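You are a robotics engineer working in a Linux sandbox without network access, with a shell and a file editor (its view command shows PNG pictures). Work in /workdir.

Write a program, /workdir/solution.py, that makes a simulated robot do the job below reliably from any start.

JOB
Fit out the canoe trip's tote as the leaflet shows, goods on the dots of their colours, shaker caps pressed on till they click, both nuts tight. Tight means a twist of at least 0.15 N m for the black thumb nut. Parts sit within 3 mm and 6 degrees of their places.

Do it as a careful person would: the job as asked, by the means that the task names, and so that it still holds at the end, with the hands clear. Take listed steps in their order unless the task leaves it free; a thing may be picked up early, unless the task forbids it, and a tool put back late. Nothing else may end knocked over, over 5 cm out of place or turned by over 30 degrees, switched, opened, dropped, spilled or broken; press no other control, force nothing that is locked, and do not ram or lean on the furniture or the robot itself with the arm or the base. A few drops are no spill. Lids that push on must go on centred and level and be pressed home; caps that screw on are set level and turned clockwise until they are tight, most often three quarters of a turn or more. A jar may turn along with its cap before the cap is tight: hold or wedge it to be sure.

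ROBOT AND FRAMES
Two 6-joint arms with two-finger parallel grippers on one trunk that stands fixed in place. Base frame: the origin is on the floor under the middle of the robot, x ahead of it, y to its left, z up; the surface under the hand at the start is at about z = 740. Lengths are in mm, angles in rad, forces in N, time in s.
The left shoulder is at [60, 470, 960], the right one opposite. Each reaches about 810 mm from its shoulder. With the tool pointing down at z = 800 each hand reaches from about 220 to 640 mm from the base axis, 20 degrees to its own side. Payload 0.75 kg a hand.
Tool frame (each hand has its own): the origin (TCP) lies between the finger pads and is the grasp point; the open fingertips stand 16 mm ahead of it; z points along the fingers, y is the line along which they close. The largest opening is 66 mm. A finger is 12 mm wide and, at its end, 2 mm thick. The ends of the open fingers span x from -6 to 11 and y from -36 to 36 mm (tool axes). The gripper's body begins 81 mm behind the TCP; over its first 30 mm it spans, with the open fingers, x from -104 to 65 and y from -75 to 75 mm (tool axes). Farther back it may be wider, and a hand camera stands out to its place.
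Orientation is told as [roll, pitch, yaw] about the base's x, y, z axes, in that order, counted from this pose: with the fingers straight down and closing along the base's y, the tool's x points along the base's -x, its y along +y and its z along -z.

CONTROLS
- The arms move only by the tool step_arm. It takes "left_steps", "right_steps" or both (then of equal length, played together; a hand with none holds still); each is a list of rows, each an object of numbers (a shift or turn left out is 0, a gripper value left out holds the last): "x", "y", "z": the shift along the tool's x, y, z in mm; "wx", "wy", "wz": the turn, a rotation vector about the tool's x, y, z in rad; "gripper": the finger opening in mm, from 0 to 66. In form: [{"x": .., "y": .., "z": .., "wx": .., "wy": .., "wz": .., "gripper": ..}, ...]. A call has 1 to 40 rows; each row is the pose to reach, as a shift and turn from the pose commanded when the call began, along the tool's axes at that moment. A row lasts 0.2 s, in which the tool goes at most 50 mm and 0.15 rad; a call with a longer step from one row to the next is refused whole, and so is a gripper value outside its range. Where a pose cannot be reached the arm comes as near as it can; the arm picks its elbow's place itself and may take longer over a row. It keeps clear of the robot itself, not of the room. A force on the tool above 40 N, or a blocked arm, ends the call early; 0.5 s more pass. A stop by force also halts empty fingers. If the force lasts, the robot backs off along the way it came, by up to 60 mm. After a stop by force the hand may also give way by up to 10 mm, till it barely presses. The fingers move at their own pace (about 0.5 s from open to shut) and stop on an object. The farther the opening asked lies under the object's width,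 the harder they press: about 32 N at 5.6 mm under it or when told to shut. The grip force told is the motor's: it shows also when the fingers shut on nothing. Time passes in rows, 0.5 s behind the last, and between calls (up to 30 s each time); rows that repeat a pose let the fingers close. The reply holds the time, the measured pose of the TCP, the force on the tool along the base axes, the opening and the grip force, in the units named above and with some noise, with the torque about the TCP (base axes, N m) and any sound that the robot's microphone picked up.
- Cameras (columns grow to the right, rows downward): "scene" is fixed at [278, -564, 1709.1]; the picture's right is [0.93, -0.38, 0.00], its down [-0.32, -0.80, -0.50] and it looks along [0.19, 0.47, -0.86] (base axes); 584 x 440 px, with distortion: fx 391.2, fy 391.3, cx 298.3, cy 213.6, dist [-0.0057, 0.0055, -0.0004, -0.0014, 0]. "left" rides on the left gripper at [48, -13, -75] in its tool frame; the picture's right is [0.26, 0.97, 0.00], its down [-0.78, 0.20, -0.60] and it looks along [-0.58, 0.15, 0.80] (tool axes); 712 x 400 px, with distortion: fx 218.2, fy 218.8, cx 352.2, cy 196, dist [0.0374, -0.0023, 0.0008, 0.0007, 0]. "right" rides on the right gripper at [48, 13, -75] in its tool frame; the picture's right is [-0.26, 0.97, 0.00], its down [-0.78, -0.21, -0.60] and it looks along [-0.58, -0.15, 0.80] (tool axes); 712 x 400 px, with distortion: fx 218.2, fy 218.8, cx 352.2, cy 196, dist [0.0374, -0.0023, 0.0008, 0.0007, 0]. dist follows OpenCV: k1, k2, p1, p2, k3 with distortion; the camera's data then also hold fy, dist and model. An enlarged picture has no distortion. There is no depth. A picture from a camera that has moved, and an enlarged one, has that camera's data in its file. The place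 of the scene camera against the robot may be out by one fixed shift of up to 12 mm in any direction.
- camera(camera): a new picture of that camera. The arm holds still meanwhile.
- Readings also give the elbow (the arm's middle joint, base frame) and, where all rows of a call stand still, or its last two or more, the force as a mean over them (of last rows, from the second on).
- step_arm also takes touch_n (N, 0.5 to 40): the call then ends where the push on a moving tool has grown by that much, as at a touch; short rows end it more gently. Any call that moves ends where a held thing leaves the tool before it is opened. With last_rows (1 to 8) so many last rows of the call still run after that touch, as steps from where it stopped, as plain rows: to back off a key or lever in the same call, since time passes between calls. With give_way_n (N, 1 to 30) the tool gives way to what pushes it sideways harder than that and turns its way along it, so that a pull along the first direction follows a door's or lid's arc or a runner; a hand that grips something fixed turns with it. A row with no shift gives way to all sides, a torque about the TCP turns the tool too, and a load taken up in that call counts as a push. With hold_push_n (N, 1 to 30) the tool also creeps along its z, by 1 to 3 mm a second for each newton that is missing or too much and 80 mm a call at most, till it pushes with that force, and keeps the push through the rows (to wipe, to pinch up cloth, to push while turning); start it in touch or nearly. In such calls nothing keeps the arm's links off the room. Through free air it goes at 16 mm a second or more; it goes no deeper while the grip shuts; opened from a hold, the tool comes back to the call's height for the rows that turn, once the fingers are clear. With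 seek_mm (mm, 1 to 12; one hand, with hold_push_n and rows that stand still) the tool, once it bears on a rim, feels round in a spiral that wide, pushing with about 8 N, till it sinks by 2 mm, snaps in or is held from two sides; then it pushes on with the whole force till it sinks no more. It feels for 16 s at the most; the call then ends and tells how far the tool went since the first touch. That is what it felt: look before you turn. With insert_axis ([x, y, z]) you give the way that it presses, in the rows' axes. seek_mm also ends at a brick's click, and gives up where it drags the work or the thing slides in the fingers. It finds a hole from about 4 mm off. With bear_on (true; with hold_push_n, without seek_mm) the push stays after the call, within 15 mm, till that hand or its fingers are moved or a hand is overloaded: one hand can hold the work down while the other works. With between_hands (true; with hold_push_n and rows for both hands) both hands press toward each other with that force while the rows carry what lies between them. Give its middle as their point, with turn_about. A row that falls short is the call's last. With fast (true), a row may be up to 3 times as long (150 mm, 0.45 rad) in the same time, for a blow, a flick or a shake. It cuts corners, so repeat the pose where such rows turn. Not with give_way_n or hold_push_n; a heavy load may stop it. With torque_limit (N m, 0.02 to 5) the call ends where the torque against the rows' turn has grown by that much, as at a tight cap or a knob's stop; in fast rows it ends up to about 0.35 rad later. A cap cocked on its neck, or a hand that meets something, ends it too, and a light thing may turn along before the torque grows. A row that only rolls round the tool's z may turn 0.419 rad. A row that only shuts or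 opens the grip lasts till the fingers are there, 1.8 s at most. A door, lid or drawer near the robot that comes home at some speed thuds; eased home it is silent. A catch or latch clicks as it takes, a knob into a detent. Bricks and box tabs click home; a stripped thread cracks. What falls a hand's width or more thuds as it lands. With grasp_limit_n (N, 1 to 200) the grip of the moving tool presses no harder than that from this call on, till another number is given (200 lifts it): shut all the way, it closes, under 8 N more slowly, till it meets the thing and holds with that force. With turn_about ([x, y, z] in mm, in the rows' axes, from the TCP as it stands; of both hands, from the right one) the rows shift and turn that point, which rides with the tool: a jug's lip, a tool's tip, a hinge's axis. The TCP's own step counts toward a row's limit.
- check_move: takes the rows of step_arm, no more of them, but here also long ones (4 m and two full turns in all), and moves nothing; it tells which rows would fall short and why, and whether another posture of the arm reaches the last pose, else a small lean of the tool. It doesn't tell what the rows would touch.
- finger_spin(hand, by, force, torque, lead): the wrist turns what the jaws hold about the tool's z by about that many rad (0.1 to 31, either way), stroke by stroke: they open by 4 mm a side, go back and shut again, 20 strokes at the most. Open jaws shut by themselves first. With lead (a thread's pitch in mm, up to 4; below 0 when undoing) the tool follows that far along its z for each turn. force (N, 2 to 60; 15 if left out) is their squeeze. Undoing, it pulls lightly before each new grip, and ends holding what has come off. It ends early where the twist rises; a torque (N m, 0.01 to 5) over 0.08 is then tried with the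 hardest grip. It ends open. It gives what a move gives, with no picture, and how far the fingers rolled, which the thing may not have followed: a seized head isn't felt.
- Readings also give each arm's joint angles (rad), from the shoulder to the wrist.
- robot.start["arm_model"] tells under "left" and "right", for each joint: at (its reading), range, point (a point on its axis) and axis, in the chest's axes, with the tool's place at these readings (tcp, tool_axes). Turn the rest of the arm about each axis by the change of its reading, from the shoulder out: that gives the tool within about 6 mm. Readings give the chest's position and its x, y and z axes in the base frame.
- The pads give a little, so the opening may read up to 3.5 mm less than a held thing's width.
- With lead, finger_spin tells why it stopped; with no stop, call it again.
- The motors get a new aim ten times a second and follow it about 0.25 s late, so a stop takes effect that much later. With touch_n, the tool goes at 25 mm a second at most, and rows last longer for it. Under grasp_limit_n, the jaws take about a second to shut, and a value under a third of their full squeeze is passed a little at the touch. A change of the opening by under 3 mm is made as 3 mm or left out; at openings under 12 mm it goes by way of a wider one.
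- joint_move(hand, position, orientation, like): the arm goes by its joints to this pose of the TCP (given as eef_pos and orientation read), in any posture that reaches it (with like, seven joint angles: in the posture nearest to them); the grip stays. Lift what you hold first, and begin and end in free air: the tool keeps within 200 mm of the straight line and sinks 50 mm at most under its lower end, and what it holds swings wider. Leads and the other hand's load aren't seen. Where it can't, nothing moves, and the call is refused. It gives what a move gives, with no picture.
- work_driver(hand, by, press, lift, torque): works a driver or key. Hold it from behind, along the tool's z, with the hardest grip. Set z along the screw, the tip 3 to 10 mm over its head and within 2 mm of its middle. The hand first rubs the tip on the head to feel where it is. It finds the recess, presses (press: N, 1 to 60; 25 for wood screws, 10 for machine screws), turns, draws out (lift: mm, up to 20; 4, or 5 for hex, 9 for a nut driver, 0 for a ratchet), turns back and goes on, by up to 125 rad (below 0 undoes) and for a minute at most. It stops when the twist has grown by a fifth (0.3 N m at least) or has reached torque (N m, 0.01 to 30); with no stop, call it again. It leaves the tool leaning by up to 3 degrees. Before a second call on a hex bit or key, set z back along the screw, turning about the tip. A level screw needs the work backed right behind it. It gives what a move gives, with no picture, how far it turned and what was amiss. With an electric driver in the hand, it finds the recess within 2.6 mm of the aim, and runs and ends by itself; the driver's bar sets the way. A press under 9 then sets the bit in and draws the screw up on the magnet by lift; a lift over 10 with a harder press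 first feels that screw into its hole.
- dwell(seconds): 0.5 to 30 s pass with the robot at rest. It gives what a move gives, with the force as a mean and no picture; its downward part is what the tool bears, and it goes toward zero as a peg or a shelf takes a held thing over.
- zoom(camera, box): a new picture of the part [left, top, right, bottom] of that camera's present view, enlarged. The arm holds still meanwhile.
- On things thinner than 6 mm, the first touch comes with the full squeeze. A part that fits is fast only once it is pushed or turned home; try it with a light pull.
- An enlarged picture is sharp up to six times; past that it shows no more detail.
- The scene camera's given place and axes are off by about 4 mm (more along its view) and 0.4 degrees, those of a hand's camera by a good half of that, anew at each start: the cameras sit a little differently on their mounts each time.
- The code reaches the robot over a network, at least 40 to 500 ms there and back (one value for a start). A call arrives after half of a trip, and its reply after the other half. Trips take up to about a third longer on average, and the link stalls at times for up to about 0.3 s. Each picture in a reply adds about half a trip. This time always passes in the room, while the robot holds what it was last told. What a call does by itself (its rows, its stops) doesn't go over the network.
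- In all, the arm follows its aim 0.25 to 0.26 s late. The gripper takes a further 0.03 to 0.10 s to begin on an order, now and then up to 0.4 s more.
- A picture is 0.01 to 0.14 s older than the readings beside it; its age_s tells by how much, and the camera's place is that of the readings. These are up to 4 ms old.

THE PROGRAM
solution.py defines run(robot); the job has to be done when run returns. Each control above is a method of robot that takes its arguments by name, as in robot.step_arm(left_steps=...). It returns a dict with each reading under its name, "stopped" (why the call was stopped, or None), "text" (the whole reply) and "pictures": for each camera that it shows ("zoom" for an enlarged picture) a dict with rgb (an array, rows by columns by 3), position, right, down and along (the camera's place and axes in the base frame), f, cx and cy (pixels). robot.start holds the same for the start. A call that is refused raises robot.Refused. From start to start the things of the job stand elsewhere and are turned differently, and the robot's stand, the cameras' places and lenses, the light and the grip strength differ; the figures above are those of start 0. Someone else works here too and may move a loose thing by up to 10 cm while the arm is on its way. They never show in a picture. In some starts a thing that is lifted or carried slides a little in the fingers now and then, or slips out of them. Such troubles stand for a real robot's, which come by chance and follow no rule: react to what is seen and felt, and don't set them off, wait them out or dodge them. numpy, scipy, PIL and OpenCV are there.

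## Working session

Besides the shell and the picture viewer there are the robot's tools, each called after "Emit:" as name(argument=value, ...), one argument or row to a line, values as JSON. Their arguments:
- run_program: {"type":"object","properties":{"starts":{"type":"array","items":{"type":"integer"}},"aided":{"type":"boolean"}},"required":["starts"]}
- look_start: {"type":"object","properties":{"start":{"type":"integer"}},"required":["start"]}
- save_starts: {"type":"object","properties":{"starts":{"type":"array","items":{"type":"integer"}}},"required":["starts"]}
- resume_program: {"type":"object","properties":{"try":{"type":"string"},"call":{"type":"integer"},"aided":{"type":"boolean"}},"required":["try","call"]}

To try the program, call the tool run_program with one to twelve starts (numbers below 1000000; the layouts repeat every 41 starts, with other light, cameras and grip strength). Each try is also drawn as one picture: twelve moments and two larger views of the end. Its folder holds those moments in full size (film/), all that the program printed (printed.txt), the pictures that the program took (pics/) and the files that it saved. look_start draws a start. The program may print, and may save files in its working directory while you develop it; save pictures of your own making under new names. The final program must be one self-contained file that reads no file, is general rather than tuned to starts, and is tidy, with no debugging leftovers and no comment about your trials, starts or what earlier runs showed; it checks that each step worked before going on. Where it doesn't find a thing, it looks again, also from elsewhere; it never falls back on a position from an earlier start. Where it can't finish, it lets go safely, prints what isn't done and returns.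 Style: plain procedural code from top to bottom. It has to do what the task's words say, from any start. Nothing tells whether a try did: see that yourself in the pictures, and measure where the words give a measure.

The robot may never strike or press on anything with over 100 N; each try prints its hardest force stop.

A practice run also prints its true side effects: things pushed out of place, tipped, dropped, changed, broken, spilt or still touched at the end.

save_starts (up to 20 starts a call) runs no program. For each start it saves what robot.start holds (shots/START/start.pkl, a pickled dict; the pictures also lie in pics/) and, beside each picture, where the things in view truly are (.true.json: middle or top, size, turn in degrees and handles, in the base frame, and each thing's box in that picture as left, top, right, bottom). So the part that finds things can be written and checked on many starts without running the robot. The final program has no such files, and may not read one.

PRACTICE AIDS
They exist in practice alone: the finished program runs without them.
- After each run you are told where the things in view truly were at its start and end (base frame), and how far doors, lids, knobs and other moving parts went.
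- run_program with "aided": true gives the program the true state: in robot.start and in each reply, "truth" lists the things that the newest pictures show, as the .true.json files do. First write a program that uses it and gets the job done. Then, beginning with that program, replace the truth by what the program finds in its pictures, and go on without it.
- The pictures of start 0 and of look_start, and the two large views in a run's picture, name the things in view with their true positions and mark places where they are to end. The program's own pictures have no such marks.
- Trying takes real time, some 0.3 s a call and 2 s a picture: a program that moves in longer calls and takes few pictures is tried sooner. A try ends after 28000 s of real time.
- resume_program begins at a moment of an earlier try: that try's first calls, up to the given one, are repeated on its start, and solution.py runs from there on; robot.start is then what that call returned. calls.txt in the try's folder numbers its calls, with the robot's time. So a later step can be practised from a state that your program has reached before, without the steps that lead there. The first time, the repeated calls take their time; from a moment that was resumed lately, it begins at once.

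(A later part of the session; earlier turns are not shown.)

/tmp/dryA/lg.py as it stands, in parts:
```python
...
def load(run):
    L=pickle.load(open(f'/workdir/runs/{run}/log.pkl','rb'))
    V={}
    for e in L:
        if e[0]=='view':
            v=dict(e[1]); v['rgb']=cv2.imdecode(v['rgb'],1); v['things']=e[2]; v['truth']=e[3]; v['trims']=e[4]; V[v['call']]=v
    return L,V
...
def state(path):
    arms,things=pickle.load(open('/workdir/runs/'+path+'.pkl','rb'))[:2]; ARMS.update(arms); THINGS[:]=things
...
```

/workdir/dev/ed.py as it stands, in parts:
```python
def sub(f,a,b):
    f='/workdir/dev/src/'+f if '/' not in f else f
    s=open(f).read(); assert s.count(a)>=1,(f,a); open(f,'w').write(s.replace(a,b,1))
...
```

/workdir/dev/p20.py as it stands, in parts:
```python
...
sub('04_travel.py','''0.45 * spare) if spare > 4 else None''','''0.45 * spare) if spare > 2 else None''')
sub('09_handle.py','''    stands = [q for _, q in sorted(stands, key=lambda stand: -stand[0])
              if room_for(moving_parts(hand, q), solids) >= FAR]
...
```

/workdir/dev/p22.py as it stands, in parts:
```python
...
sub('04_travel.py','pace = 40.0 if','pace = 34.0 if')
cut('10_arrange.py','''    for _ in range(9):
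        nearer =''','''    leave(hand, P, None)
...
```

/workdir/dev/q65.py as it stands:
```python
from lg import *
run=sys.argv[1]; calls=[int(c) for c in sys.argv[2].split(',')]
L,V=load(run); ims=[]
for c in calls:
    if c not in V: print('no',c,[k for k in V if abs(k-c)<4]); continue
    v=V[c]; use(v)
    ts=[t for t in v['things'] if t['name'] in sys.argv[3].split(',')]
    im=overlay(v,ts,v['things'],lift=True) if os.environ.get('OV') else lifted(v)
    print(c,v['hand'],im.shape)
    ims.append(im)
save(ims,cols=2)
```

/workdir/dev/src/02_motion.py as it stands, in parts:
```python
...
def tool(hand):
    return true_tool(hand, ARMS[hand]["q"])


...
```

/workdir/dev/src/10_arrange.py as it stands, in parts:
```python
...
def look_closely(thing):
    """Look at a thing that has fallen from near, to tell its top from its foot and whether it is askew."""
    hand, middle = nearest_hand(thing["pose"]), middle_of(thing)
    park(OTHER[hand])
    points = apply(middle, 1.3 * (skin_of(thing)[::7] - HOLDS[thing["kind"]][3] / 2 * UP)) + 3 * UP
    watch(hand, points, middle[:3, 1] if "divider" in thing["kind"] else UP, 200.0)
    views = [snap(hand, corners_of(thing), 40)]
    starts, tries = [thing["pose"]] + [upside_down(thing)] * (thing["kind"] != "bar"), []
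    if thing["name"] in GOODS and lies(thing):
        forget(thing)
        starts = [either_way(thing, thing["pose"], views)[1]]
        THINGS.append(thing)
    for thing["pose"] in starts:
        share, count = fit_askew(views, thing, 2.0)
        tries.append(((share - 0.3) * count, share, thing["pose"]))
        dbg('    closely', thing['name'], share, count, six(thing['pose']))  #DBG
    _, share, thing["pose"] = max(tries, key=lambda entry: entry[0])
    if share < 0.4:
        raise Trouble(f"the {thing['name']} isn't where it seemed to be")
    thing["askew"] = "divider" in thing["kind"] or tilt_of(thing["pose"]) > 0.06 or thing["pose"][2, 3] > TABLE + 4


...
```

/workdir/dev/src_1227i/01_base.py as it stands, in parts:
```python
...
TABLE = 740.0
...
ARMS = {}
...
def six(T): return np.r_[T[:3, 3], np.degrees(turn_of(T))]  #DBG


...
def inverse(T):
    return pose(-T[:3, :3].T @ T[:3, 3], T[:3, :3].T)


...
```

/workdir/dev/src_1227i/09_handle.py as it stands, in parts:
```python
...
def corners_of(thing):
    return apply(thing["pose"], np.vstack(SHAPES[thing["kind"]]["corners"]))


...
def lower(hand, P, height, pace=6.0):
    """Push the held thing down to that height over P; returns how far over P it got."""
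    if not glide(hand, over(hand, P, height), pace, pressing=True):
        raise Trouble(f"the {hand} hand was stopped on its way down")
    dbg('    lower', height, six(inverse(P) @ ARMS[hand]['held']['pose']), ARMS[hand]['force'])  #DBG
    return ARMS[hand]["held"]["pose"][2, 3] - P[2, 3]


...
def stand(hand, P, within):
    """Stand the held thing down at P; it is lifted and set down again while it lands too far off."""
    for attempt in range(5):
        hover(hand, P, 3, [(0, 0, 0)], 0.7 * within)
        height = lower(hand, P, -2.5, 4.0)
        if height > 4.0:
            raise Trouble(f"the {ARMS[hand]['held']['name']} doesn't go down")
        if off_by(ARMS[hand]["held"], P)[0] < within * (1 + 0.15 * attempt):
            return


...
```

```bash
cd /workdir/dev; OV=1 python3 q65.py 068_start309 523,525,532,536 "chili shaker"; grep -h "closely" ../runs/0[4-6]*/dbg.txt | grep -E "shaker|tin|flask" | awk '{print $1,$4,$5,substr($6,1,4),$7,$10,$11,$12}' | head -90 | paste - - | cut -c1-150
```

```text
523 right (398, 712, 3)
525 right (398, 712, 3)
532 right (398, 712, 3)
536 left (398, 712, 3)
[611 chili shaker 0.28 344 738.85, -2.56, 1.69,	[611 chili shaker 0.28 207 823.23, -167.62, -65.5,
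[705 chili shaker 0.28 354 739.47, -2.43, 1.57,	[705 chili shaker 0.36 204 818.96, 167.1, 65.37,
[407 syrup flask 0.80 303 763.17, 35.35, 83.34,	[480 syrup flask 0.87 313 741.56, 0.02, 0.03,
[480 syrup flask 0.31 220 852.02, 177.99, 0.0,	[655 oil flask 0.87 305 741.69, 0.1, 0.01,
[655 oil flask 0.23 212 851.44, 166.81, 60.87,	[731 match tin 0.75 177 765.46, 51.37, 79.94,
[510 match tin 0.73 198 762.48, -119.05, 15.88,	[632 cinnamon shaker 0.76 203 764.62, 32.15, 87.7,
[349 soap flask 0.80 214 762.18, -4.31, 89.03,	[444 soap flask 0.77 268 765.45, -6.25, 90.49,
[704 match tin 0.76 225 739.52, -0.51, 0.53,	[704 match tin 0.73 195 832.54, 156.24, -86.9,
[532 match tin 0.67 209 764.48, 88.01, 55.08,	[800 chili shaker 0.67 340 740.1, -0.08, 0.07,
[800 chili shaker 0.89 180 814.38, 169.04, -61.64,	[580 pepper shaker 0.63 340 739.96, -0.08, -0.13,
[580 pepper shaker 0.80 188 813.92, 179.88, -0.0,	[550 pepper shaker 0.67 341 740.35, -0.19, -0.09,
[550 pepper shaker 0.83 184 814.36, 179.76, -0.0,	[728 chili shaker 0.73 340 740.41, -0.11, 0.0,
[728 chili shaker 0.88 180 814.68, 147.18, 103.28,	[486 match tin 0.60 202 760.87, -51.8, 76.21,
[453 oil flask 0.81 340 740.37, -0.28, 0.1,	[453 oil flask 0.23 256 855.65, -173.95, -31.63,
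[568 salt shaker 0.74 342 740.97, -0.09, -0.32,	[568 salt shaker 0.54 202 824.92, 178.39, -0.0,
[368 oil flask 0.88 304 741.72, 0.1, -0.01,	[368 oil flask 0.31 207 851.27, 161.69, 75.24,
[720 cinnamon shaker 0.62 362 740.65, 0.06, 0.08,	[720 cinnamon shaker 0.81 190 814.69, -179.94, -0.0,
[488 cinnamon shaker 0.69 223 763.42, 19.79, 90.3,	[361 syrup flask 0.87 304 741.15, 0.22, 0.04,
[361 syrup flask 0.21 205 852.7, 179.13, 0.0,	[629 chili shaker 0.72 341 740.74, 0.15, -0.22,
[629 chili shaker 0.76 144 812.94, 167.65, 60.37,	[131 match tin 0.58 211 769.58, 50.11, 79.39,
[497 cinnamon shaker 0.69 342 740.5, -0.12, -0.09,	[497 cinnamon shaker 0.87 189 814.51, 179.88, -0.0,
[806 syrup flask 0.83 303 742.37, 0.23, -0.36,	[806 syrup flask 0.23 228 854.21, 178.64, -0.0,
[592 pepper shaker 0.76 300 740.48, 0.17, -0.4,	[592 pepper shaker 0.64 186 816.51, 179.66, -0.0,
[523 chili shaker 0.63 293 739.66, 0.17, -0.24,	[523 chili shaker 0.87 175 813.63, 169.04, -61.1,
[593 chili shaker 0.77 201 762.38, 87.21, 57.02,	
```

View /workdir/pics/a.png

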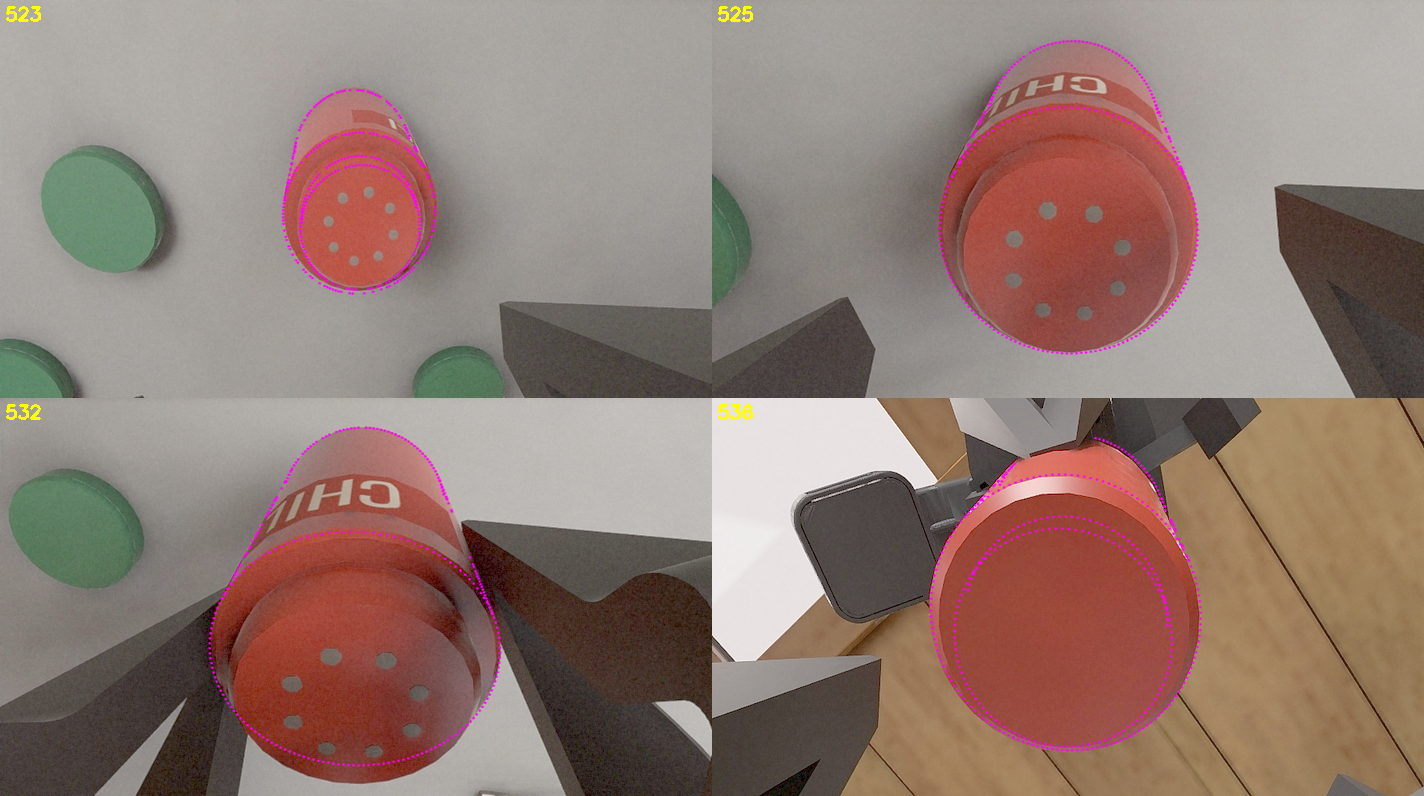

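```bash
cd /workdir/dev; cat > p24.py <<'E'
from ed import *
sub('10_arrange.py','''        tries.append(((share - 0.3) * count, share, thing["pose"]))
''','''        sunk = max(0.0, TABLE - 3 - corners_of(thing)[:, 2].min())
        tries.append(((share - 0.3) * count / (1 + (sunk / 5) ** 2), share, thing["pose"]))
''')
E
python3 p24.py; sed -n 576,583p ../runs/068_start302/calls.txt | cut -c1-200; cat > q84.py <<'E'
from lg import *
state('068_start302/trouble580'); h='right'; a=ARMS[h]
print(np.round(a['q'],3),np.round(a['aim'],3),np.round(a['slack'],4),np.round(a['bias'],3),np.round(tool(h)[:3,3]), np.round(six(inverse(a['held']['in hand'])),1))
L,V=load('068_start302')
for c in sorted(V):
    if 555<c<600: print(c,V[c]['hand'],np.round(V[c]['q'],3))
E
./build.sh ulib.py; python3 q84.py; grep -h "closely" ../runs/0[3-6]*/dbg.txt | grep -E " cap | nut " | awk '{print $1,$4,substr($5,1,4),$6,$9,$10,$11}' | head -60 | paste - - | cut -c1-150
```

```text
576 1184.9 s step_arm
577 1187.3 s step_arm
578 1189.6 s step_arm
579 1190.9 s step_arm
580 1193.3 s step_arm
581 1194.6 s step_arm
582 1195.0 s zoom
583 1201.0 s step_arm
2884 ../solution.py
[ 1.139  1.059  0.619 -0.153  0.971 -2.787] [ 1.138  1.071  0.619 -0.15   0.977 -2.795] [ 0.0045  0.012  -0.008  -0.003  -0.0005  0.004 ] [ 0.467 -0.878 -0.81  -0.001  0.     0.002] [374. 143. 851.] [ 6.900e+00  1.000e-01  9.530e+01  1.000e-01 -1.506e+02  1.000e-01]
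557 right [ 1.141  1.044  0.557 -0.156  1.046 -2.808]
582 right [ 1.139  1.058  0.622 -0.153  0.969 -2.788]
584 right [ 0.846  1.02   0.548 -0.139  1.13  -2.764]
594 left [ 0.144 -0.345  1.871 -0.079  1.772  0.146]
596 left [ 0.521 -0.184  1.674 -0.487  1.722  1.38 ]
598 left [ 0.07  -0.216  1.694 -0.052  1.537  0.081]
[572 cap 0.69 166 739.77, -0.3, -0.03,	[572 cap 0.44 197 751.84, 176.94, 31.43,
[574 cap 0.60 166 741.56, 2.95, 3.3,	[574 cap 0.75 197 752.11, -176.05, -31.27,
[604 nut 0.76 157 739.69, -0.43, -0.81,	[604 nut 0.72 122 754.54, -171.02, 55.71,
[677 cap 0.80 139 769.19, 160.02, -15.56,	[677 cap 0.74 168 762.19, -5.31, 46.41,
[804 cap 0.43 142 774.27, 157.43, -15.21,	[804 cap 0.20 170 764.78, -5.67, 50.68,
[857 cap 0.62 124 773.79, 160.85, -16.78,	[857 cap 0.57 133 763.41, -3.07, 47.72,
[905 cap 0.85 138 767.02, -160.98, -16.4,	[905 cap 0.86 165 757.67, 3.93, 46.67,
[1178 nut 0.76 161 740.11, -1.45, -0.43,	[1178 nut 0.75 125 755.04, -168.88, -61.12,
[1268 nut 0.75 154 738.82, -0.87, -0.92,	[1268 nut 0.68 121 753.89, -179.22, 3.42,
[873 cap 0.70 121 740.14, 0.76, -0.13,	[873 cap 0.44 197 751.34, 155.3, 90.68,
[1089 nut 0.83 158 739.53, -2.97, 0.77,	[1089 nut 0.73 123 755.62, 87.98, 153.52,
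[880 cap 0.73 129 739.85, 0.27, 0.3,	[880 cap 0.46 191 750.99, -179.68, -0.0,
[1086 nut 0.81 149 738.65, -0.87, -0.33,	[1086 nut 0.80 118 754.18, -179.35, 0.0,
[914 cap 0.68 126 740.56, 0.47, 0.28,	[914 cap 0.43 200 751.81, 173.81, 46.72,
[1168 nut 0.63 113 737.36, -0.17, 1.21,	[1168 nut 0.75 82 752.31, -152.32, 95.47,
[1288 nut 0.75 155 739.14, -1.08, -0.4,	[1288 nut 0.69 119 754.34, 150.59, 98.3,
[879 cap 0.70 150 740.04, -0.7, -0.45,	[879 cap 0.44 193 751.71, -127.52, 126.27,
[882 cap 0.33 189 768.82, 163.71, 20.79,	[882 cap 0.31 119 758.6, -2.36, 44.44,
[882 the cap isn't seemed to be	[928 cap 0.87 165 756.86, -8.67, 44.12,
[928 cap 0.83 139 766.91, 158.71, 9.1,	[974 cap 0.36 103 758.17, -2.56, 45.81,
[974 cap 0.43 155 767.92, 161.16, 27.86,	[1020 cap 0.28 120 762.68, -1.39, 44.28,
[1020 cap 0.36 191 772.39, 162.41, 28.52,	[1020 the cap isn't seemed to be
[1066 cap 0.37 108 758.14, -3.41, 45.96,	[1066 cap 0.43 167 768.92, 161.04, 28.33,
[949 cap 0.68 163 740.07, -0.73, 0.19,	[949 cap 0.43 194 751.7, -179.3, -15.66,
[1134 nut 0.74 115 737.81, 0.82, 0.37,	[1134 nut 0.81 78 751.48, -154.92, -89.7,
[47 nut 0.60 129 737.27, 0.44, -0.43,	[47 nut 0.63 134 751.58, 152.11, -95.34,
[759 cap 0.74 166 739.84, -0.23, -0.07,	[759 cap 0.46 197 751.8, 168.69, 61.4,
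[704 cap 0.66 164 740.49, -1.46, 0.66,	[704 cap 0.41 197 751.86, -173.85, -45.55,
[704 nut 0.81 151 739.83, -0.79, -0.31,	[704 nut 0.54 179 754.94, -179.52, 0.35,
[761 nut 0.81 148 740.08, -0.8, -0.05,	[761 nut 0.56 179 756.4, 177.9, 14.72,
```

```bash
cd /workdir/dev; cat > p25.py <<'E'
from ed import *
sub('09_handle.py','''        height = lower(hand, P, -2.5, 4.0)
        if height > 4.0:
''','''        if lower(hand, P, -2.5, 4.0) > 4 and lower(hand, P, -6, 4.0) > 4:
''')
E
python3 p25.py; ./build.sh ulib.py; cp -r src src_1227j; python3 -c "
import ast;ast.parse(open('/workdir/solution.py').read())"
```

```text
2883 ../solution.py
```

Emit:
run_program(
  starts=[312,313,314,315,316,317,318,319,320,321,322,323],
)

```text
start 312: the program ran to its end; ended at 2023 s after 972 calls; force stops 0; side effects: none; picture: runs/071_start312/film.png
truly, at the start (base frame, mm): plywood tote middle [464.0, 37.0, 828.0], turned -113.0 degrees; long divider middle [420.0, 270.0, 778.0], turned 0.0 degrees; short divider middle [420.0, 310.0, 778.0], turned 0.0 degrees; short divider middle [420.0, 350.0, 778.0], turned 0.0 degrees; short divider middle [420.0, 390.0, 778.0], turned 0.0 degrees; salt shaker middle [464.0, -469.0, 782.0], turned -123.0 degrees; pepper shaker middle [494.0, -284.0, 782.0], turned 45.0 degrees; cinnamon shaker middle [468.0, -186.0, 782.0], turned -140.0 degrees; chili shaker middle [382.0, -241.0, 782.0], turned 74.0 degrees; oil flask middle [692.0, -229.0, 797.0], turned -6.0 degrees; syrup flask middle [454.0, -361.0, 797.0], turned -94.0 degrees; soap flask middle [626.0, -299.0, 797.0], turned 98.0 degrees; match tin middle [618.0, -418.0, 787.0], turned 61.0 degrees; carrying bar middle [247.0, 74.0, 748.0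], turned -88.0 degrees; shaker cap middle [284.0, -164.0, 747.0], turned 62.0 degrees; shaker cap middle [264.0, -264.0, 747.0], turned -84.0 degrees
truly, at the end (base frame, mm): plywood tote middle [381.0, 25.0, 828.0], turned -102.0 degrees; long divider middle [381.0, 25.0, 779.0], turned -102.0 degrees; short divider middle [367.0, -40.0, 779.0], turned -12.0 degrees; short divider middle [381.0, 25.0, 779.0], turned -12.0 degrees; short divider middle [395.0, 89.0, 779.0], turned -12.0 degrees; salt shaker middle [369.0, 128.0, 791.0], turned -14.0 degrees; pepper shaker middle [355.0, 65.0, 791.0], turned 72.0 degrees; cinnamon shaker middle [341.0, -1.0, 791.0], turned -123.0 degrees; chili shaker middle [328.0, -65.0, 791.0], turned 40.0 degrees; oil flask middle [433.0, 115.0, 806.0], turned 90.0 degrees; syrup flask middle [420.0, 51.0, 806.0], turned -56.0 degrees; soap flask middle [405.0, -14.0, 806.0], turned 135.0 degrees; match tin middle [393.0, -79.0, 796.0], turned 119.0 degrees; carrying bar middle [381.0, 25.0, 898.0], turned -102.0 degrees; shaker cap middle [355.0, 65.0, 831.0], turned 79.0 degrees; shaker cap middle [341.0, -1.0, 831.0], turned -90.0 degrees
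Mishap: the left hand was stopped on its way up.

start 313: the program ran to its end; ended at 1882 s after 920 calls; force stops 0; side effects: none; picture: runs/071_start313/film.png
truly, at the start (base frame, mm): plywood tote middle [412.0, 72.0, 828.0], turned -85.0 degrees; long divider middle [420.0, 270.0, 778.0], turned 0.0 degrees; short divider middle [420.0, 310.0, 778.0], turned 0.0 degrees; short divider middle [420.0, 350.0, 778.0], turned 0.0 degrees; short divider middle [420.0, 390.0, 778.0], turned 0.0 degrees; salt shaker middle [559.0, -197.0, 782.0], turned 146.0 degrees; pepper shaker middle [474.0, -227.0, 782.0], turned 176.0 degrees; cinnamon shaker middle [620.0, -287.0, 782.0], turned 176.0 degrees; chili shaker middle [291.0, -326.0, 782.0], turned -11.0 degrees; oil flask middle [469.0, -356.0, 797.0], turned 105.0 degrees; syrup flask middle [569.0, -104.0, 797.0], turned 76.0 degrees; soap flask middle [394.0, -168.0, 797.0], turned 58.0 degrees; match tin middle [597.0, 34.0, 787.0], turned -128.0 degrees; carrying bar middle [268.0, 84.0, 748.0], turned -84.0 degrees; shaker cap middle [273.0, -161.0, 747.0], turned 150.0 degrees; shaker cap middle [269.0, -234.0, 747.0], turned -92.0 degrees
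truly, at the end (base frame, mm): plywood tote middle [412.0, 72.0, 828.0], turned -85.0 degrees; long divider middle [412.0, 72.0, 779.0], turned 95.0 degrees; short divider middle [417.0, 6.0, 779.0], turned 5.0 degrees; short divider middle [411.0, 72.0, 779.0], turned 5.0 degrees; short divider middle [406.0, 138.0, 779.0], turned 5.0 degrees; salt shaker middle [372.0, 167.0, 791.0], turned -169.0 degrees; pepper shaker middle [377.0, 103.0, 791.0], turned -169.0 degrees; cinnamon shaker middle [382.0, 37.0, 791.0], turned -148.0 degrees; chili shaker middle [387.0, -29.0, 791.0], turned -35.0 degrees; oil flask middle [437.0, 174.0, 806.0], turned -79.0 degrees; syrup flask middle [442.0, 109.0, 806.0], turned 91.0 degrees; soap flask middle [447.0, 44.0, 806.0], turned 73.0 degrees; match tin middle [453.0, -25.0, 796.0], turned -152.0 degrees; carrying bar middle [412.0, 72.0, 898.0], turned -85.0 degrees; shaker cap middle [377.0, 103.0, 831.0], turned 115.0 degrees; shaker cap middle [382.0, 37.0, 831.0], turned -87.0 degrees

start 314: the program ran to its end; ended at 1957 s after 907 calls; force stops 0; side effects: none; picture: runs/071_start314/film.png
truly, at the start (base frame, mm): plywood tote middle [483.0, 22.0, 828.0], turned -91.0 degrees; long divider middle [470.0, 220.0, 778.0], turned 0.0 degrees; short divider middle [470.0, 260.0, 778.0], turned 0.0 degrees; short divider middle [470.0, 300.0, 778.0], turned 0.0 degrees; short divider middle [470.0, 340.0, 778.0], turned 0.0 degrees; salt shaker middle [311.0, -326.0, 782.0], turned 69.0 degrees; pepper shaker middle [543.0, -211.0, 782.0], turned 142.0 degrees; cinnamon shaker middle [640.0, -60.0, 782.0], turned 16.0 degrees; chili shaker middle [463.0, -307.0, 782.0], turned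 111.0 degrees; oil flask middle [569.0, -298.0, 797.0], turned 129.0 degrees; syrup flask middle [782.0, -323.0, 797.0], turned -23.0 degrees; soap flask middle [690.0, -327.0, 797.0], turned 75.0 degrees; match tin middle [487.0, -401.0, 787.0], turned 2.0 degrees; carrying bar middle [324.0, -51.0, 748.0], turned -89.0 degrees; shaker cap middle [384.0, -214.0, 747.0], turned -14.0 degrees; shaker cap middle [608.0, -405.0, 747.0], turned -151.0 degrees
truly, at the end (base frame, mm): plywood tote middle [350.0, 28.0, 828.0], turned -90.0 degrees; long divider middle [351.0, 28.0, 779.0], turned -90.0 degrees; short divider middle [350.0, -38.0, 779.0], turned 0.0 degrees; short divider middle [351.0, 28.0, 779.0], turned 0.0 degrees; short divider middle [351.0, 94.0, 779.0], turned 0.0 degrees; salt shaker middle [318.0, 128.0, 791.0], turned 117.0 degrees; pepper shaker middle [318.0, 61.0, 791.0], turned 173.0 degrees; cinnamon shaker middle [318.0, -4.0, 791.0], turned 36.0 degrees; chili shaker middle [317.0, -71.0, 791.0], turned 101.0 degrees; oil flask middle [383.0, 127.0, 806.0], turned -178.0 degrees; syrup flask middle [384.0, 62.0, 806.0], turned 87.0 degrees; soap flask middle [384.0, -4.0, 806.0], turned 111.0 degrees; match tin middle [384.0, -70.0, 796.0], turned 64.0 degrees; carrying bar middle [350.0, 28.0, 898.0], turned -90.0 degrees; shaker cap middle [318.0, 61.0, 831.0], turned 15.0 degrees; shaker cap middle [317.0, -71.0, 831.0], turned -92.0 degrees
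Mishap: the right hand was stopped on its way up.

start 315: the program ran to its end; ended at 2143 s after 1048 calls; force stops 0; side effects: none; picture: runs/071_start315/film.png
truly, at the start (base frame, mm): plywood tote middle [431.0, 51.0, 828.0], turned -91.0 degrees; long divider middle [420.0, 270.0, 778.0], turned 0.0 degrees; short divider middle [420.0, 310.0, 778.0], turned 0.0 degrees; short divider middle [420.0, 350.0, 778.0], turned 0.0 degrees; short divider middle [420.0, 390.0, 778.0], turned 0.0 degrees; salt shaker middle [279.0, -396.0, 782.0], turned 1.0 degrees; pepper shaker middle [582.0, 125.0, 782.0], turned 44.0 degrees; cinnamon shaker middle [386.0, -466.0, 782.0], turned -113.0 degrees; chili shaker middle [428.0, -238.0, 782.0], turned -16.0 degrees; oil flask middle [527.0, -285.0, 797.0], turned 160.0 degrees; syrup flask middle [615.0, -392.0, 797.0], turned -85.0 degrees; soap flask middle [593.0, -153.0, 797.0], turned 107.0 degrees; match tin middle [559.0, 10.0, 787.0], turned 164.0 degrees; carrying bar middle [293.0, 45.0, 748.0], turned -100.0 degrees; shaker cap middle [413.0, -163.0, 747.0], turned -179.0 degrees; shaker cap middle [349.0, -310.0, 747.0], turned 162.0 degrees
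truly, at the end (base frame, mm): plywood tote middle [319.0, 69.0, 828.0], turned -80.0 degrees; long divider middle [320.0, 69.0, 779.0], turned -80.0 degrees; short divider middle [331.0, 4.0, 779.0], turned 10.0 degrees; short divider middle [319.0, 69.0, 779.0], turned 10.0 degrees; short divider middle [308.0, 134.0, 779.0], turned 10.0 degrees; salt shaker middle [269.0, 160.0, 791.0], turned 102.0 degrees; pepper shaker middle [282.0, 96.0, 791.0], turned 3.0 degrees; cinnamon shaker middle [293.0, 30.0, 791.0], turned -52.0 degrees; chili shaker middle [304.0, -33.0, 791.0], turned -36.0 degrees; oil flask middle [334.0, 171.0, 806.0], turned -170.0 degrees; syrup flask middle [347.0, 108.0, 806.0], turned -35.0 degrees; soap flask middle [358.0, 43.0, 806.0], turned 138.0 degrees; match tin middle [368.0, -22.0, 796.0], turned 145.0 degrees; carrying bar middle [319.0, 69.0, 898.0], turned -80.0 degrees; shaker cap middle [293.0, 30.0, 831.0], turned -158.0 degrees; shaker cap middle [269.0, 160.0, 831.0], turned -98.0 degrees
Mishap: the pepper shaker doesn't show in the tote.

start 316: the program ran to its end; ended at 1935 s after 886 calls; force stops 0; side effects: none; picture: runs/071_start316/film.png
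truly, at the start (base frame, mm): plywood tote middle [401.0, 43.0, 828.0], turned -95.0 degrees; long divider middle [420.0, 270.0, 778.0], turned 0.0 degrees; short divider middle [420.0, 310.0, 778.0], turned 0.0 degrees; short divider middle [420.0, 350.0, 778.0], turned 0.0 degrees; short divider middle [420.0, 390.0, 778.0], turned 0.0 degrees; salt shaker middle [442.0, -262.0, 782.0], turned -59.0 degrees; pepper shaker middle [456.0, -347.0, 782.0], turned -122.0 degrees; cinnamon shaker middle [376.0, -421.0, 782.0], turned -11.0 degrees; chili shaker middle [435.0, -169.0, 782.0], turned 70.0 degrees; oil flask middle [553.0, -19.0, 797.0], turned 9.0 degrees; syrup flask middle [675.0, -221.0, 797.0], turned 102.0 degrees; soap flask middle [610.0, -336.0, 797.0], turned 16.0 degrees; match tin middle [537.0, -314.0, 787.0], turned -177.0 degrees; carrying bar middle [283.0, 71.0, 748.0], turned 89.0 degrees; shaker cap middle [278.0, -234.0, 747.0], turned 160.0 degrees; shaker cap middle [477.0, -444.0, 747.0], turned -31.0 degrees
truly, at the end (base frame, mm): plywood tote middle [401.0, 43.0, 828.0], turned -96.0 degrees; long divider middle [401.0, 43.0, 779.0], turned -96.0 degrees; short divider middle [394.0, -23.0, 779.0], turned -6.0 degrees; short divider middle [401.0, 43.0, 779.0], turned -6.0 degrees; short divider middle [408.0, 108.0, 779.0], turned -6.0 degrees; salt shaker middle [378.0, 145.0, 791.0], turned 36.0 degrees; pepper shaker middle [371.0, 79.0, 791.0], turned -88.0 degrees; cinnamon shaker middle [365.0, 14.0, 791.0], turned 35.0 degrees; chili shaker middle [359.0, -52.0, 791.0], turned 25.0 degrees; oil flask middle [443.0, 138.0, 806.0], turned -96.0 degrees; syrup flask middle [438.0, 73.0, 806.0], turned 128.0 degrees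; soap flask middle [430.0, 8.0, 806.0], turned 52.0 degrees; match tin middle [424.0, -59.0, 796.0], turned -132.0 degrees; carrying bar middle [402.0, 43.0, 898.0], turned 84.0 degrees; shaker cap middle [371.0, 79.0, 831.0], turned 176.0 degrees; shaker cap middle [359.0, -52.0, 831.0], turned 34.0 degrees

start 317: the program ran to its end; ended at 2288 s after 1105 calls; force stops 0; side effects: none; picture: runs/071_start317/film.png
truly, at the start (base frame, mm): plywood tote middle [494.0, 46.0, 828.0], turned 99.0 degrees; long divider middle [420.0, 270.0, 778.0], turned 0.0 degrees; short divider middle [420.0, 310.0, 778.0], turned 0.0 degrees; short divider middle [420.0, 350.0, 778.0], turned 0.0 degrees; short divider middle [420.0, 390.0, 778.0], turned 0.0 degrees; salt shaker middle [351.0, 107.0, 782.0], turned 160.0 degrees; pepper shaker middle [430.0, -426.0, 782.0], turned -120.0 degrees; cinnamon shaker middle [426.0, -272.0, 782.0], turned -105.0 degrees; chili shaker middle [291.0, -312.0, 782.0], turned 127.0 degrees; oil flask middle [454.0, -193.0, 797.0], turned -37.0 degrees; syrup flask middle [536.0, -349.0, 797.0], turned 149.0 degrees; soap flask middle [651.0, -238.0, 797.0], turned 16.0 degrees; match tin middle [557.0, -435.0, 787.0], turned 37.0 degrees; carrying bar middle [268.0, 67.0, 748.0], turned -93.0 degrees; shaker cap middle [330.0, -99.0, 747.0], turned -88.0 degrees; shaker cap middle [342.0, -212.0, 747.0], turned -52.0 degrees
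truly, at the end (base frame, mm): plywood tote middle [400.0, 33.0, 828.0], turned 79.0 degrees; long divider middle [400.0, 34.0, 779.0], turned -101.0 degrees; short divider middle [387.0, -31.0, 779.0], turned -11.0 degrees; short divider middle [400.0, 34.0, 779.0], turned -11.0 degrees; short divider middle [412.0, 98.0, 779.0], turned -11.0 degrees; salt shaker middle [414.0, -70.0, 791.0], turned 109.0 degrees; pepper shaker middle [426.0, -5.0, 791.0], turned -42.0 degrees; cinnamon shaker middle [439.0, 60.0, 791.0], turned -57.0 degrees; chili shaker middle [451.0, 124.0, 791.0], turned 176.0 degrees; oil flask middle [348.0, -57.0, 806.0], turned -9.0 degrees; syrup flask middle [361.0, 8.0, 806.0], turned -174.0 degrees; soap flask middle [375.0, 73.0, 806.0], turned 55.0 degrees; match tin middle [387.0, 137.0, 796.0], turned 95.0 degrees; carrying bar middle [401.0, 34.0, 898.0], turned -101.0 degrees; shaker cap middle [426.0, -5.0, 831.0], turned -119.0 degrees; shaker cap middle [439.0, 60.0, 831.0], turned -55.0 degrees

start 318: the program ran to its end; ended at 2145 s after 1014 calls; force stops 0; side effects: none; picture: runs/071_start318/film.png
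truly, at the start (base frame, mm): plywood tote middle [460.0, 47.0, 828.0], turned -89.0 degrees; long divider middle [470.0, 270.0, 778.0], turned 0.0 degrees; short divider middle [470.0, 310.0, 778.0], turned 0.0 degrees; short divider middle [470.0, 350.0, 778.0], turned 0.0 degrees; short divider middle [470.0, 390.0, 778.0], turned 0.0 degrees; salt shaker middle [338.0, -170.0, 782.0], turned 78.0 degrees; pepper shaker middle [441.0, -192.0, 782.0], turned -59.0 degrees; cinnamon shaker middle [545.0, -353.0, 782.0], turned -148.0 degrees; chili shaker middle [306.0, -392.0, 782.0], turned -176.0 degrees; oil flask middle [603.0, -63.0, 797.0], turned 119.0 degrees; syrup flask middle [611.0, 48.0, 797.0], turned -40.0 degrees; soap flask middle [663.0, -143.0, 797.0], turned -2.0 degrees; match tin middle [720.0, -254.0, 787.0], turned 161.0 degrees; carrying bar middle [311.0, 44.0, 748.0], turned -87.0 degrees; shaker cap middle [428.0, -433.0, 747.0], turned -132.0 degrees; shaker cap middle [439.0, -275.0, 747.0], turned 179.0 degrees
truly, at the end (base frame, mm): plywood tote middle [355.0, 92.0, 828.0], turned -90.0 degrees; long divider middle [355.0, 92.0, 779.0], turned -90.0 degrees; short divider middle [355.0, 26.0, 779.0], turned 0.0 degrees; short divider middle [355.0, 92.0, 779.0], turned 0.0 degrees; short divider middle [355.0, 158.0, 779.0], turned 0.0 degrees; salt shaker middle [320.0, 192.0, 791.0], turned 169.0 degrees; pepper shaker middle [321.0, 125.0, 791.0], turned -48.0 degrees; cinnamon shaker middle [322.0, 59.0, 791.0], turned -107.0 degrees; chili shaker middle [323.0, -8.0, 791.0], turned 175.0 degrees; oil flask middle [387.0, 191.0, 806.0], turned -151.0 degrees; syrup flask middle [386.0, 124.0, 806.0], turned -119.0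 degrees; soap flask middle [388.0, 60.0, 806.0], turned 29.0 degrees; match tin middle [389.0, -7.0, 796.0], turned -166.0 degrees; carrying bar middle [355.0, 91.0, 898.0], turned -90.0 degrees; shaker cap middle [323.0, -8.0, 831.0], turned -61.0 degrees; shaker cap middle [321.0, 125.0, 831.0], turned -141.0 degrees
Mishap: the bar isn't where it was.
Mishap: the left hand was stopped on its way up.

start 319: the program ran to its end; ended at 2278 s after 1087 calls; force stops 0; side effects: none; picture: runs/071_start319/film.png
truly, at the start (base frame, mm): plywood tote middle [413.0, 70.0, 828.0], turned 84.0 degrees; long divider middle [420.0, 270.0, 778.0], turned 0.0 degrees; short divider middle [420.0, 310.0, 778.0], turned 0.0 degrees; short divider middle [420.0, 350.0, 778.0], turned 0.0 degrees; short divider middle [420.0, 390.0, 778.0], turned 0.0 degrees; salt shaker middle [436.0, -241.0, 782.0], turned -78.0 degrees; pepper shaker middle [587.0, -78.0, 782.0], turned 148.0 degrees; cinnamon shaker middle [414.0, -336.0, 782.0], turned -90.0 degrees; chili shaker middle [305.0, -279.0, 782.0], turned -168.0 degrees; oil flask middle [677.0, -239.0, 797.0], turned 173.0 degrees; syrup flask middle [558.0, 39.0, 797.0], turned 76.0 degrees; soap flask middle [521.0, -470.0, 797.0], turned 167.0 degrees; match tin middle [362.0, -460.0, 787.0], turned 53.0 degrees; carrying bar middle [285.0, 50.0, 748.0], turned -90.0 degrees; shaker cap middle [448.0, -453.0, 747.0], turned -85.0 degrees; shaker cap middle [473.0, -145.0, 747.0], turned 95.0 degrees
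truly, at the end (base frame, mm): plywood tote middle [359.0, 46.0, 828.0], turned 78.0 degrees; long divider middle [359.0, 46.0, 779.0], turned 78.0 degrees; short divider middle [346.0, -18.0, 779.0], turned -12.0 degrees; short divider middle [359.0, 46.0, 779.0], turned -12.0 degrees; short divider middle [373.0, 111.0, 779.0], turned -12.0 degrees; salt shaker middle [371.0, -57.0, 791.0], turned -70.0 degrees; pepper shaker middle [385.0, 8.0, 791.0], turned -154.0 degrees; cinnamon shaker middle [398.0, 72.0, 791.0], turned -27.0 degrees; chili shaker middle [411.0, 136.0, 791.0], turned -30.0 degrees; oil flask middle [307.0, -44.0, 806.0], turned 81.0 degrees; syrup flask middle [320.0, 21.0, 806.0], turned 54.0 degrees; soap flask middle [333.0, 86.0, 806.0], turned -125.0 degrees; match tin middle [347.0, 149.0, 796.0], turned 111.0 degrees; carrying bar middle [359.0, 45.0, 898.0], turned -102.0 degrees; shaker cap middle [411.0, 136.0, 831.0], turned 24.0 degrees; shaker cap middle [398.0, 72.0, 831.0], turned 123.0 degrees
Mishap: the bar isn't where it was.

start 320: the program ran to its end; ended at 2198 s after 1054 calls; force stops 0; side effects: none; picture: runs/071_start320/film.png
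truly, at the start (base frame, mm): plywood tote middle [414.0, 8.0, 828.0], turned -92.0 degrees; long divider middle [420.0, 220.0, 778.0], turned 0.0 degrees; short divider middle [420.0, 260.0, 778.0], turned 0.0 degrees; short divider middle [420.0, 300.0, 778.0], turned 0.0 degrees; short divider middle [420.0, 340.0, 778.0], turned 0.0 degrees; salt shaker middle [401.0, -447.0, 782.0], turned -69.0 degrees; pepper shaker middle [634.0, -348.0, 782.0], turned -80.0 degrees; cinnamon shaker middle [664.0, -451.0, 782.0], turned 143.0 degrees; chili shaker middle [576.0, 82.0, 782.0], turned 2.0 degrees; oil flask middle [333.0, -315.0, 797.0], turned 13.0 degrees; syrup flask middle [551.0, -215.0, 797.0], turned -157.0 degrees; soap flask middle [493.0, -465.0, 797.0], turned 156.0 degrees; match tin middle [337.0, -236.0, 787.0], turned 153.0 degrees; carrying bar middle [279.0, 20.0, 748.0], turned -90.0 degrees; shaker cap middle [245.0, -180.0, 747.0], turned 91.0 degrees; shaker cap middle [450.0, -198.0, 747.0], turned 72.0 degrees
truly, at the end (base frame, mm): plywood tote middle [424.0, 27.0, 828.0], turned -103.0 degrees; long divider middle [424.0, 27.0, 779.0], turned -103.0 degrees; short divider middle [409.0, -38.0, 779.0], turned -13.0 degrees; short divider middle [424.0, 26.0, 779.0], turned -13.0 degrees; short divider middle [439.0, 91.0, 779.0], turned -13.0 degrees; salt shaker middle [414.0, 131.0, 791.0], turned 35.0 degrees; pepper shaker middle [398.0, 66.0, 791.0], turned -42.0 degrees; cinnamon shaker middle [384.0, 2.0, 791.0], turned -170.0 degrees; chili shaker middle [370.0, -62.0, 791.0], turned -1.0 degrees; oil flask middle [479.0, 115.0, 806.0], turned -34.0 degrees; syrup flask middle [464.0, 52.0, 806.0], turned -133.0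 degrees; soap flask middle [448.0, -13.0, 806.0], turned -157.0 degrees; match tin middle [433.0, -76.0, 796.0], turned -170.0 degrees; carrying bar middle [424.0, 26.0, 898.0], turned -103.0 degrees; shaker cap middle [398.0, 66.0, 831.0], turned 39.0 degrees; shaker cap middle [384.0, 2.0, 831.0], turned 100.0 degrees
Mishap: the cinnamon shaker isn't where it was.
Mishap: the right hand was stopped on its way up.
Mishap: the right hand can't reach along its line.

start 321: the program ran to its end; ended at 2491 s after 1095 calls; force stops 0; side effects: none; picture: runs/071_start321/film.png
truly, at the start (base frame, mm): plywood tote middle [463.0, 47.0, 828.0], turned -58.0 degrees; long divider middle [420.0, 270.0, 778.0], turned 0.0 degrees; short divider middle [420.0, 310.0, 778.0], turned 0.0 degrees; short divider middle [420.0, 350.0, 778.0], turned 0.0 degrees; short divider middle [420.0, 390.0, 778.0], turned 0.0 degrees; salt shaker middle [350.0, -399.0, 782.0], turned -138.0 degrees; pepper shaker middle [437.0, -186.0, 782.0], turned -83.0 degrees; cinnamon shaker middle [482.0, -299.0, 782.0], turned -72.0 degrees; chili shaker middle [370.0, -175.0, 782.0], turned -90.0 degrees; oil flask middle [265.0, -304.0, 797.0], turned 147.0 degrees; syrup flask middle [552.0, -193.0, 797.0], turned -37.0 degrees; soap flask middle [669.0, -266.0, 797.0], turned 62.0 degrees; match tin middle [549.0, -440.0, 787.0], turned -29.0 degrees; carrying bar middle [282.0, 58.0, 748.0], turned -87.0 degrees; shaker cap middle [268.0, -206.0, 747.0], turned -90.0 degrees; shaker cap middle [377.0, -282.0, 747.0], turned -55.0 degrees
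truly, at the end (base frame, mm): plywood tote middle [421.0, 35.0, 828.0], turned -100.0 degrees; long divider middle [421.0, 35.0, 779.0], turned -101.0 degrees; short divider middle [409.0, -30.0, 779.0], turned -11.0 degrees; short divider middle [421.0, 35.0, 779.0], turned -10.0 degrees; short divider middle [433.0, 100.0, 779.0], turned -10.0 degrees; salt shaker middle [406.0, 138.0, 791.0], turned -29.0 degrees; pepper shaker middle [394.0, 74.0, 791.0], turned -77.0 degrees; cinnamon shaker middle [382.0, 8.0, 791.0], turned -41.0 degrees; chili shaker middle [371.0, -56.0, 791.0], turned -167.0 degrees; oil flask middle [471.0, 126.0, 806.0], turned 175.0 degrees; syrup flask middle [460.0, 62.0, 806.0], turned -13.0 degrees; soap flask middle [447.0, -2.0, 806.0], turned 91.0 degrees; match tin middle [436.0, -68.0, 796.0], turned 30.0 degrees; carrying bar middle [422.0, 35.0, 898.0], turned -100.0 degrees; shaker cap middle [394.0, 74.0, 831.0], turned -91.0 degrees; shaker cap middle [382.0, 8.0, 831.0], turned -37.0 degrees
Mishap: the right hand was stopped on its way.
Mishap: the right hand was stopped on its way up.
Mishap: the left hand was stopped on its way.

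start 322: the program ran to its end; ended at 2330 s after 1020 calls; force stops 0; side effects: none; picture: runs/071_start322/film.png
truly, at the start (base frame, mm): plywood tote middle [477.0, -11.0, 828.0], turned -179.0 degrees; long divider middle [420.0, 270.0, 778.0], turned 0.0 degrees; short divider middle [420.0, 310.0, 778.0], turned 0.0 degrees; short divider middle [420.0, 350.0, 778.0], turned 0.0 degrees; short divider middle [420.0, 390.0, 778.0], turned 0.0 degrees; salt shaker middle [316.0, -399.0, 782.0], turned -91.0 degrees; pepper shaker middle [443.0, -155.0, 782.0], turned 146.0 degrees; cinnamon shaker middle [422.0, -291.0, 782.0], turned -98.0 degrees; chili shaker middle [654.0, -324.0, 782.0], turned -30.0 degrees; oil flask middle [494.0, -330.0, 797.0], turned -101.0 degrees; syrup flask middle [538.0, -149.0, 797.0], turned -110.0 degrees; soap flask middle [620.0, -425.0, 797.0], turned -24.0 degrees; match tin middle [505.0, -250.0, 787.0], turned -95.0 degrees; carrying bar middle [264.0, 88.0, 748.0], turned -86.0 degrees; shaker cap middle [482.0, 182.0, 747.0], turned 130.0 degrees; shaker cap middle [312.0, -160.0, 747.0], turned 126.0 degrees
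truly, at the end (base frame, mm): plywood tote middle [364.0, -30.0, 828.0], turned -114.0 degrees; long divider middle [364.0, -31.0, 779.0], turned -114.0 degrees; short divider middle [338.0, -91.0, 779.0], turned -24.0 degrees; short divider middle [364.0, -31.0, 779.0], turned -24.0 degrees; short divider middle [391.0, 29.0, 779.0], turned -24.0 degrees; salt shaker middle [373.0, 74.0, 791.0], turned -75.0 degrees; pepper shaker middle [346.0, 13.0, 791.0], turned 151.0 degrees; cinnamon shaker middle [320.0, -48.0, 791.0], turned -81.0 degrees; chili shaker middle [293.0, -108.0, 791.0], turned -83.0 degrees; oil flask middle [434.0, 47.0, 806.0], turned -64.0 degrees; syrup flask middle [407.0, -14.0, 806.0], turned -94.0 degrees; soap flask middle [381.0, -73.0, 806.0], turned 22.0 degrees; match tin middle [355.0, -134.0, 796.0], turned -59.0 degrees; carrying bar middle [364.0, -31.0, 898.0], turned -114.0 degrees; shaker cap middle [320.0, -48.0, 831.0], turned 96.0 degrees; shaker cap middle [373.0, 74.0, 831.0], turned 132.0 degrees

start 323: the program ran to its end; ended at 2244 s after 1064 calls; force stops 0; side effects: none; picture: runs/071_start323/film.png
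truly, at the start (base frame, mm): plywood tote middle [415.0, 40.0, 828.0], turned -89.0 degrees; long divider middle [420.0, 270.0, 778.0], turned 0.0 degrees; short divider middle [420.0, 310.0, 778.0], turned 0.0 degrees; short divider middle [420.0, 350.0, 778.0], turned 0.0 degrees; short divider middle [420.0, 390.0, 778.0], turned 0.0 degrees; salt shaker middle [282.0, -183.0, 782.0], turned 137.0 degrees; pepper shaker middle [427.0, -165.0, 782.0], turned -60.0 degrees; cinnamon shaker middle [574.0, 42.0, 782.0], turned 19.0 degrees; chili shaker middle [511.0, -229.0, 782.0], turned -2.0 degrees; oil flask middle [413.0, -292.0, 797.0], turned -9.0 degrees; syrup flask middle [592.0, -445.0, 797.0], turned 131.0 degrees; soap flask middle [517.0, -330.0, 797.0], turned -156.0 degrees; match tin middle [644.0, -197.0, 787.0], turned -93.0 degrees; carrying bar middle [271.0, 72.0, 748.0], turned -87.0 degrees; shaker cap middle [596.0, -38.0, 747.0], turned -124.0 degrees; shaker cap middle [729.0, -273.0, 747.0], turned 113.0 degrees
truly, at the end (base frame, mm): plywood tote middle [416.0, 40.0, 828.0], turned -90.0 degrees; long divider middle [415.0, 40.0, 779.0], turned -90.0 degrees; short divider middle [416.0, -26.0, 779.0], turned 0.0 degrees; short divider middle [416.0, 40.0, 779.0], turned 0.0 degrees; short divider middle [415.0, 106.0, 779.0], turned 1.0 degrees; salt shaker middle [383.0, 138.0, 791.0], turned -171.0 degrees; pepper shaker middle [381.0, 72.0, 791.0], turned -59.0 degrees; cinnamon shaker middle [382.0, 7.0, 791.0], turned -1.0 degrees; chili shaker middle [384.0, -59.0, 791.0], turned -20.0 degrees; oil flask middle [448.0, 139.0, 806.0], turned -18.0 degrees; syrup flask middle [449.0, 74.0, 806.0], turned -178.0 degrees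; soap flask middle [449.0, 8.0, 806.0], turned -124.0 degrees; match tin middle [451.0, -59.0, 796.0], turned -132.0 degrees; carrying bar middle [417.0, 40.0, 898.0], turned -90.0 degrees; shaker cap middle [381.0, 72.0, 831.0], turned -113.0 degrees; shaker cap middle [384.0, -59.0, 831.0], turned 124.0 degrees
Mishap: the nut isn't where it was.
```

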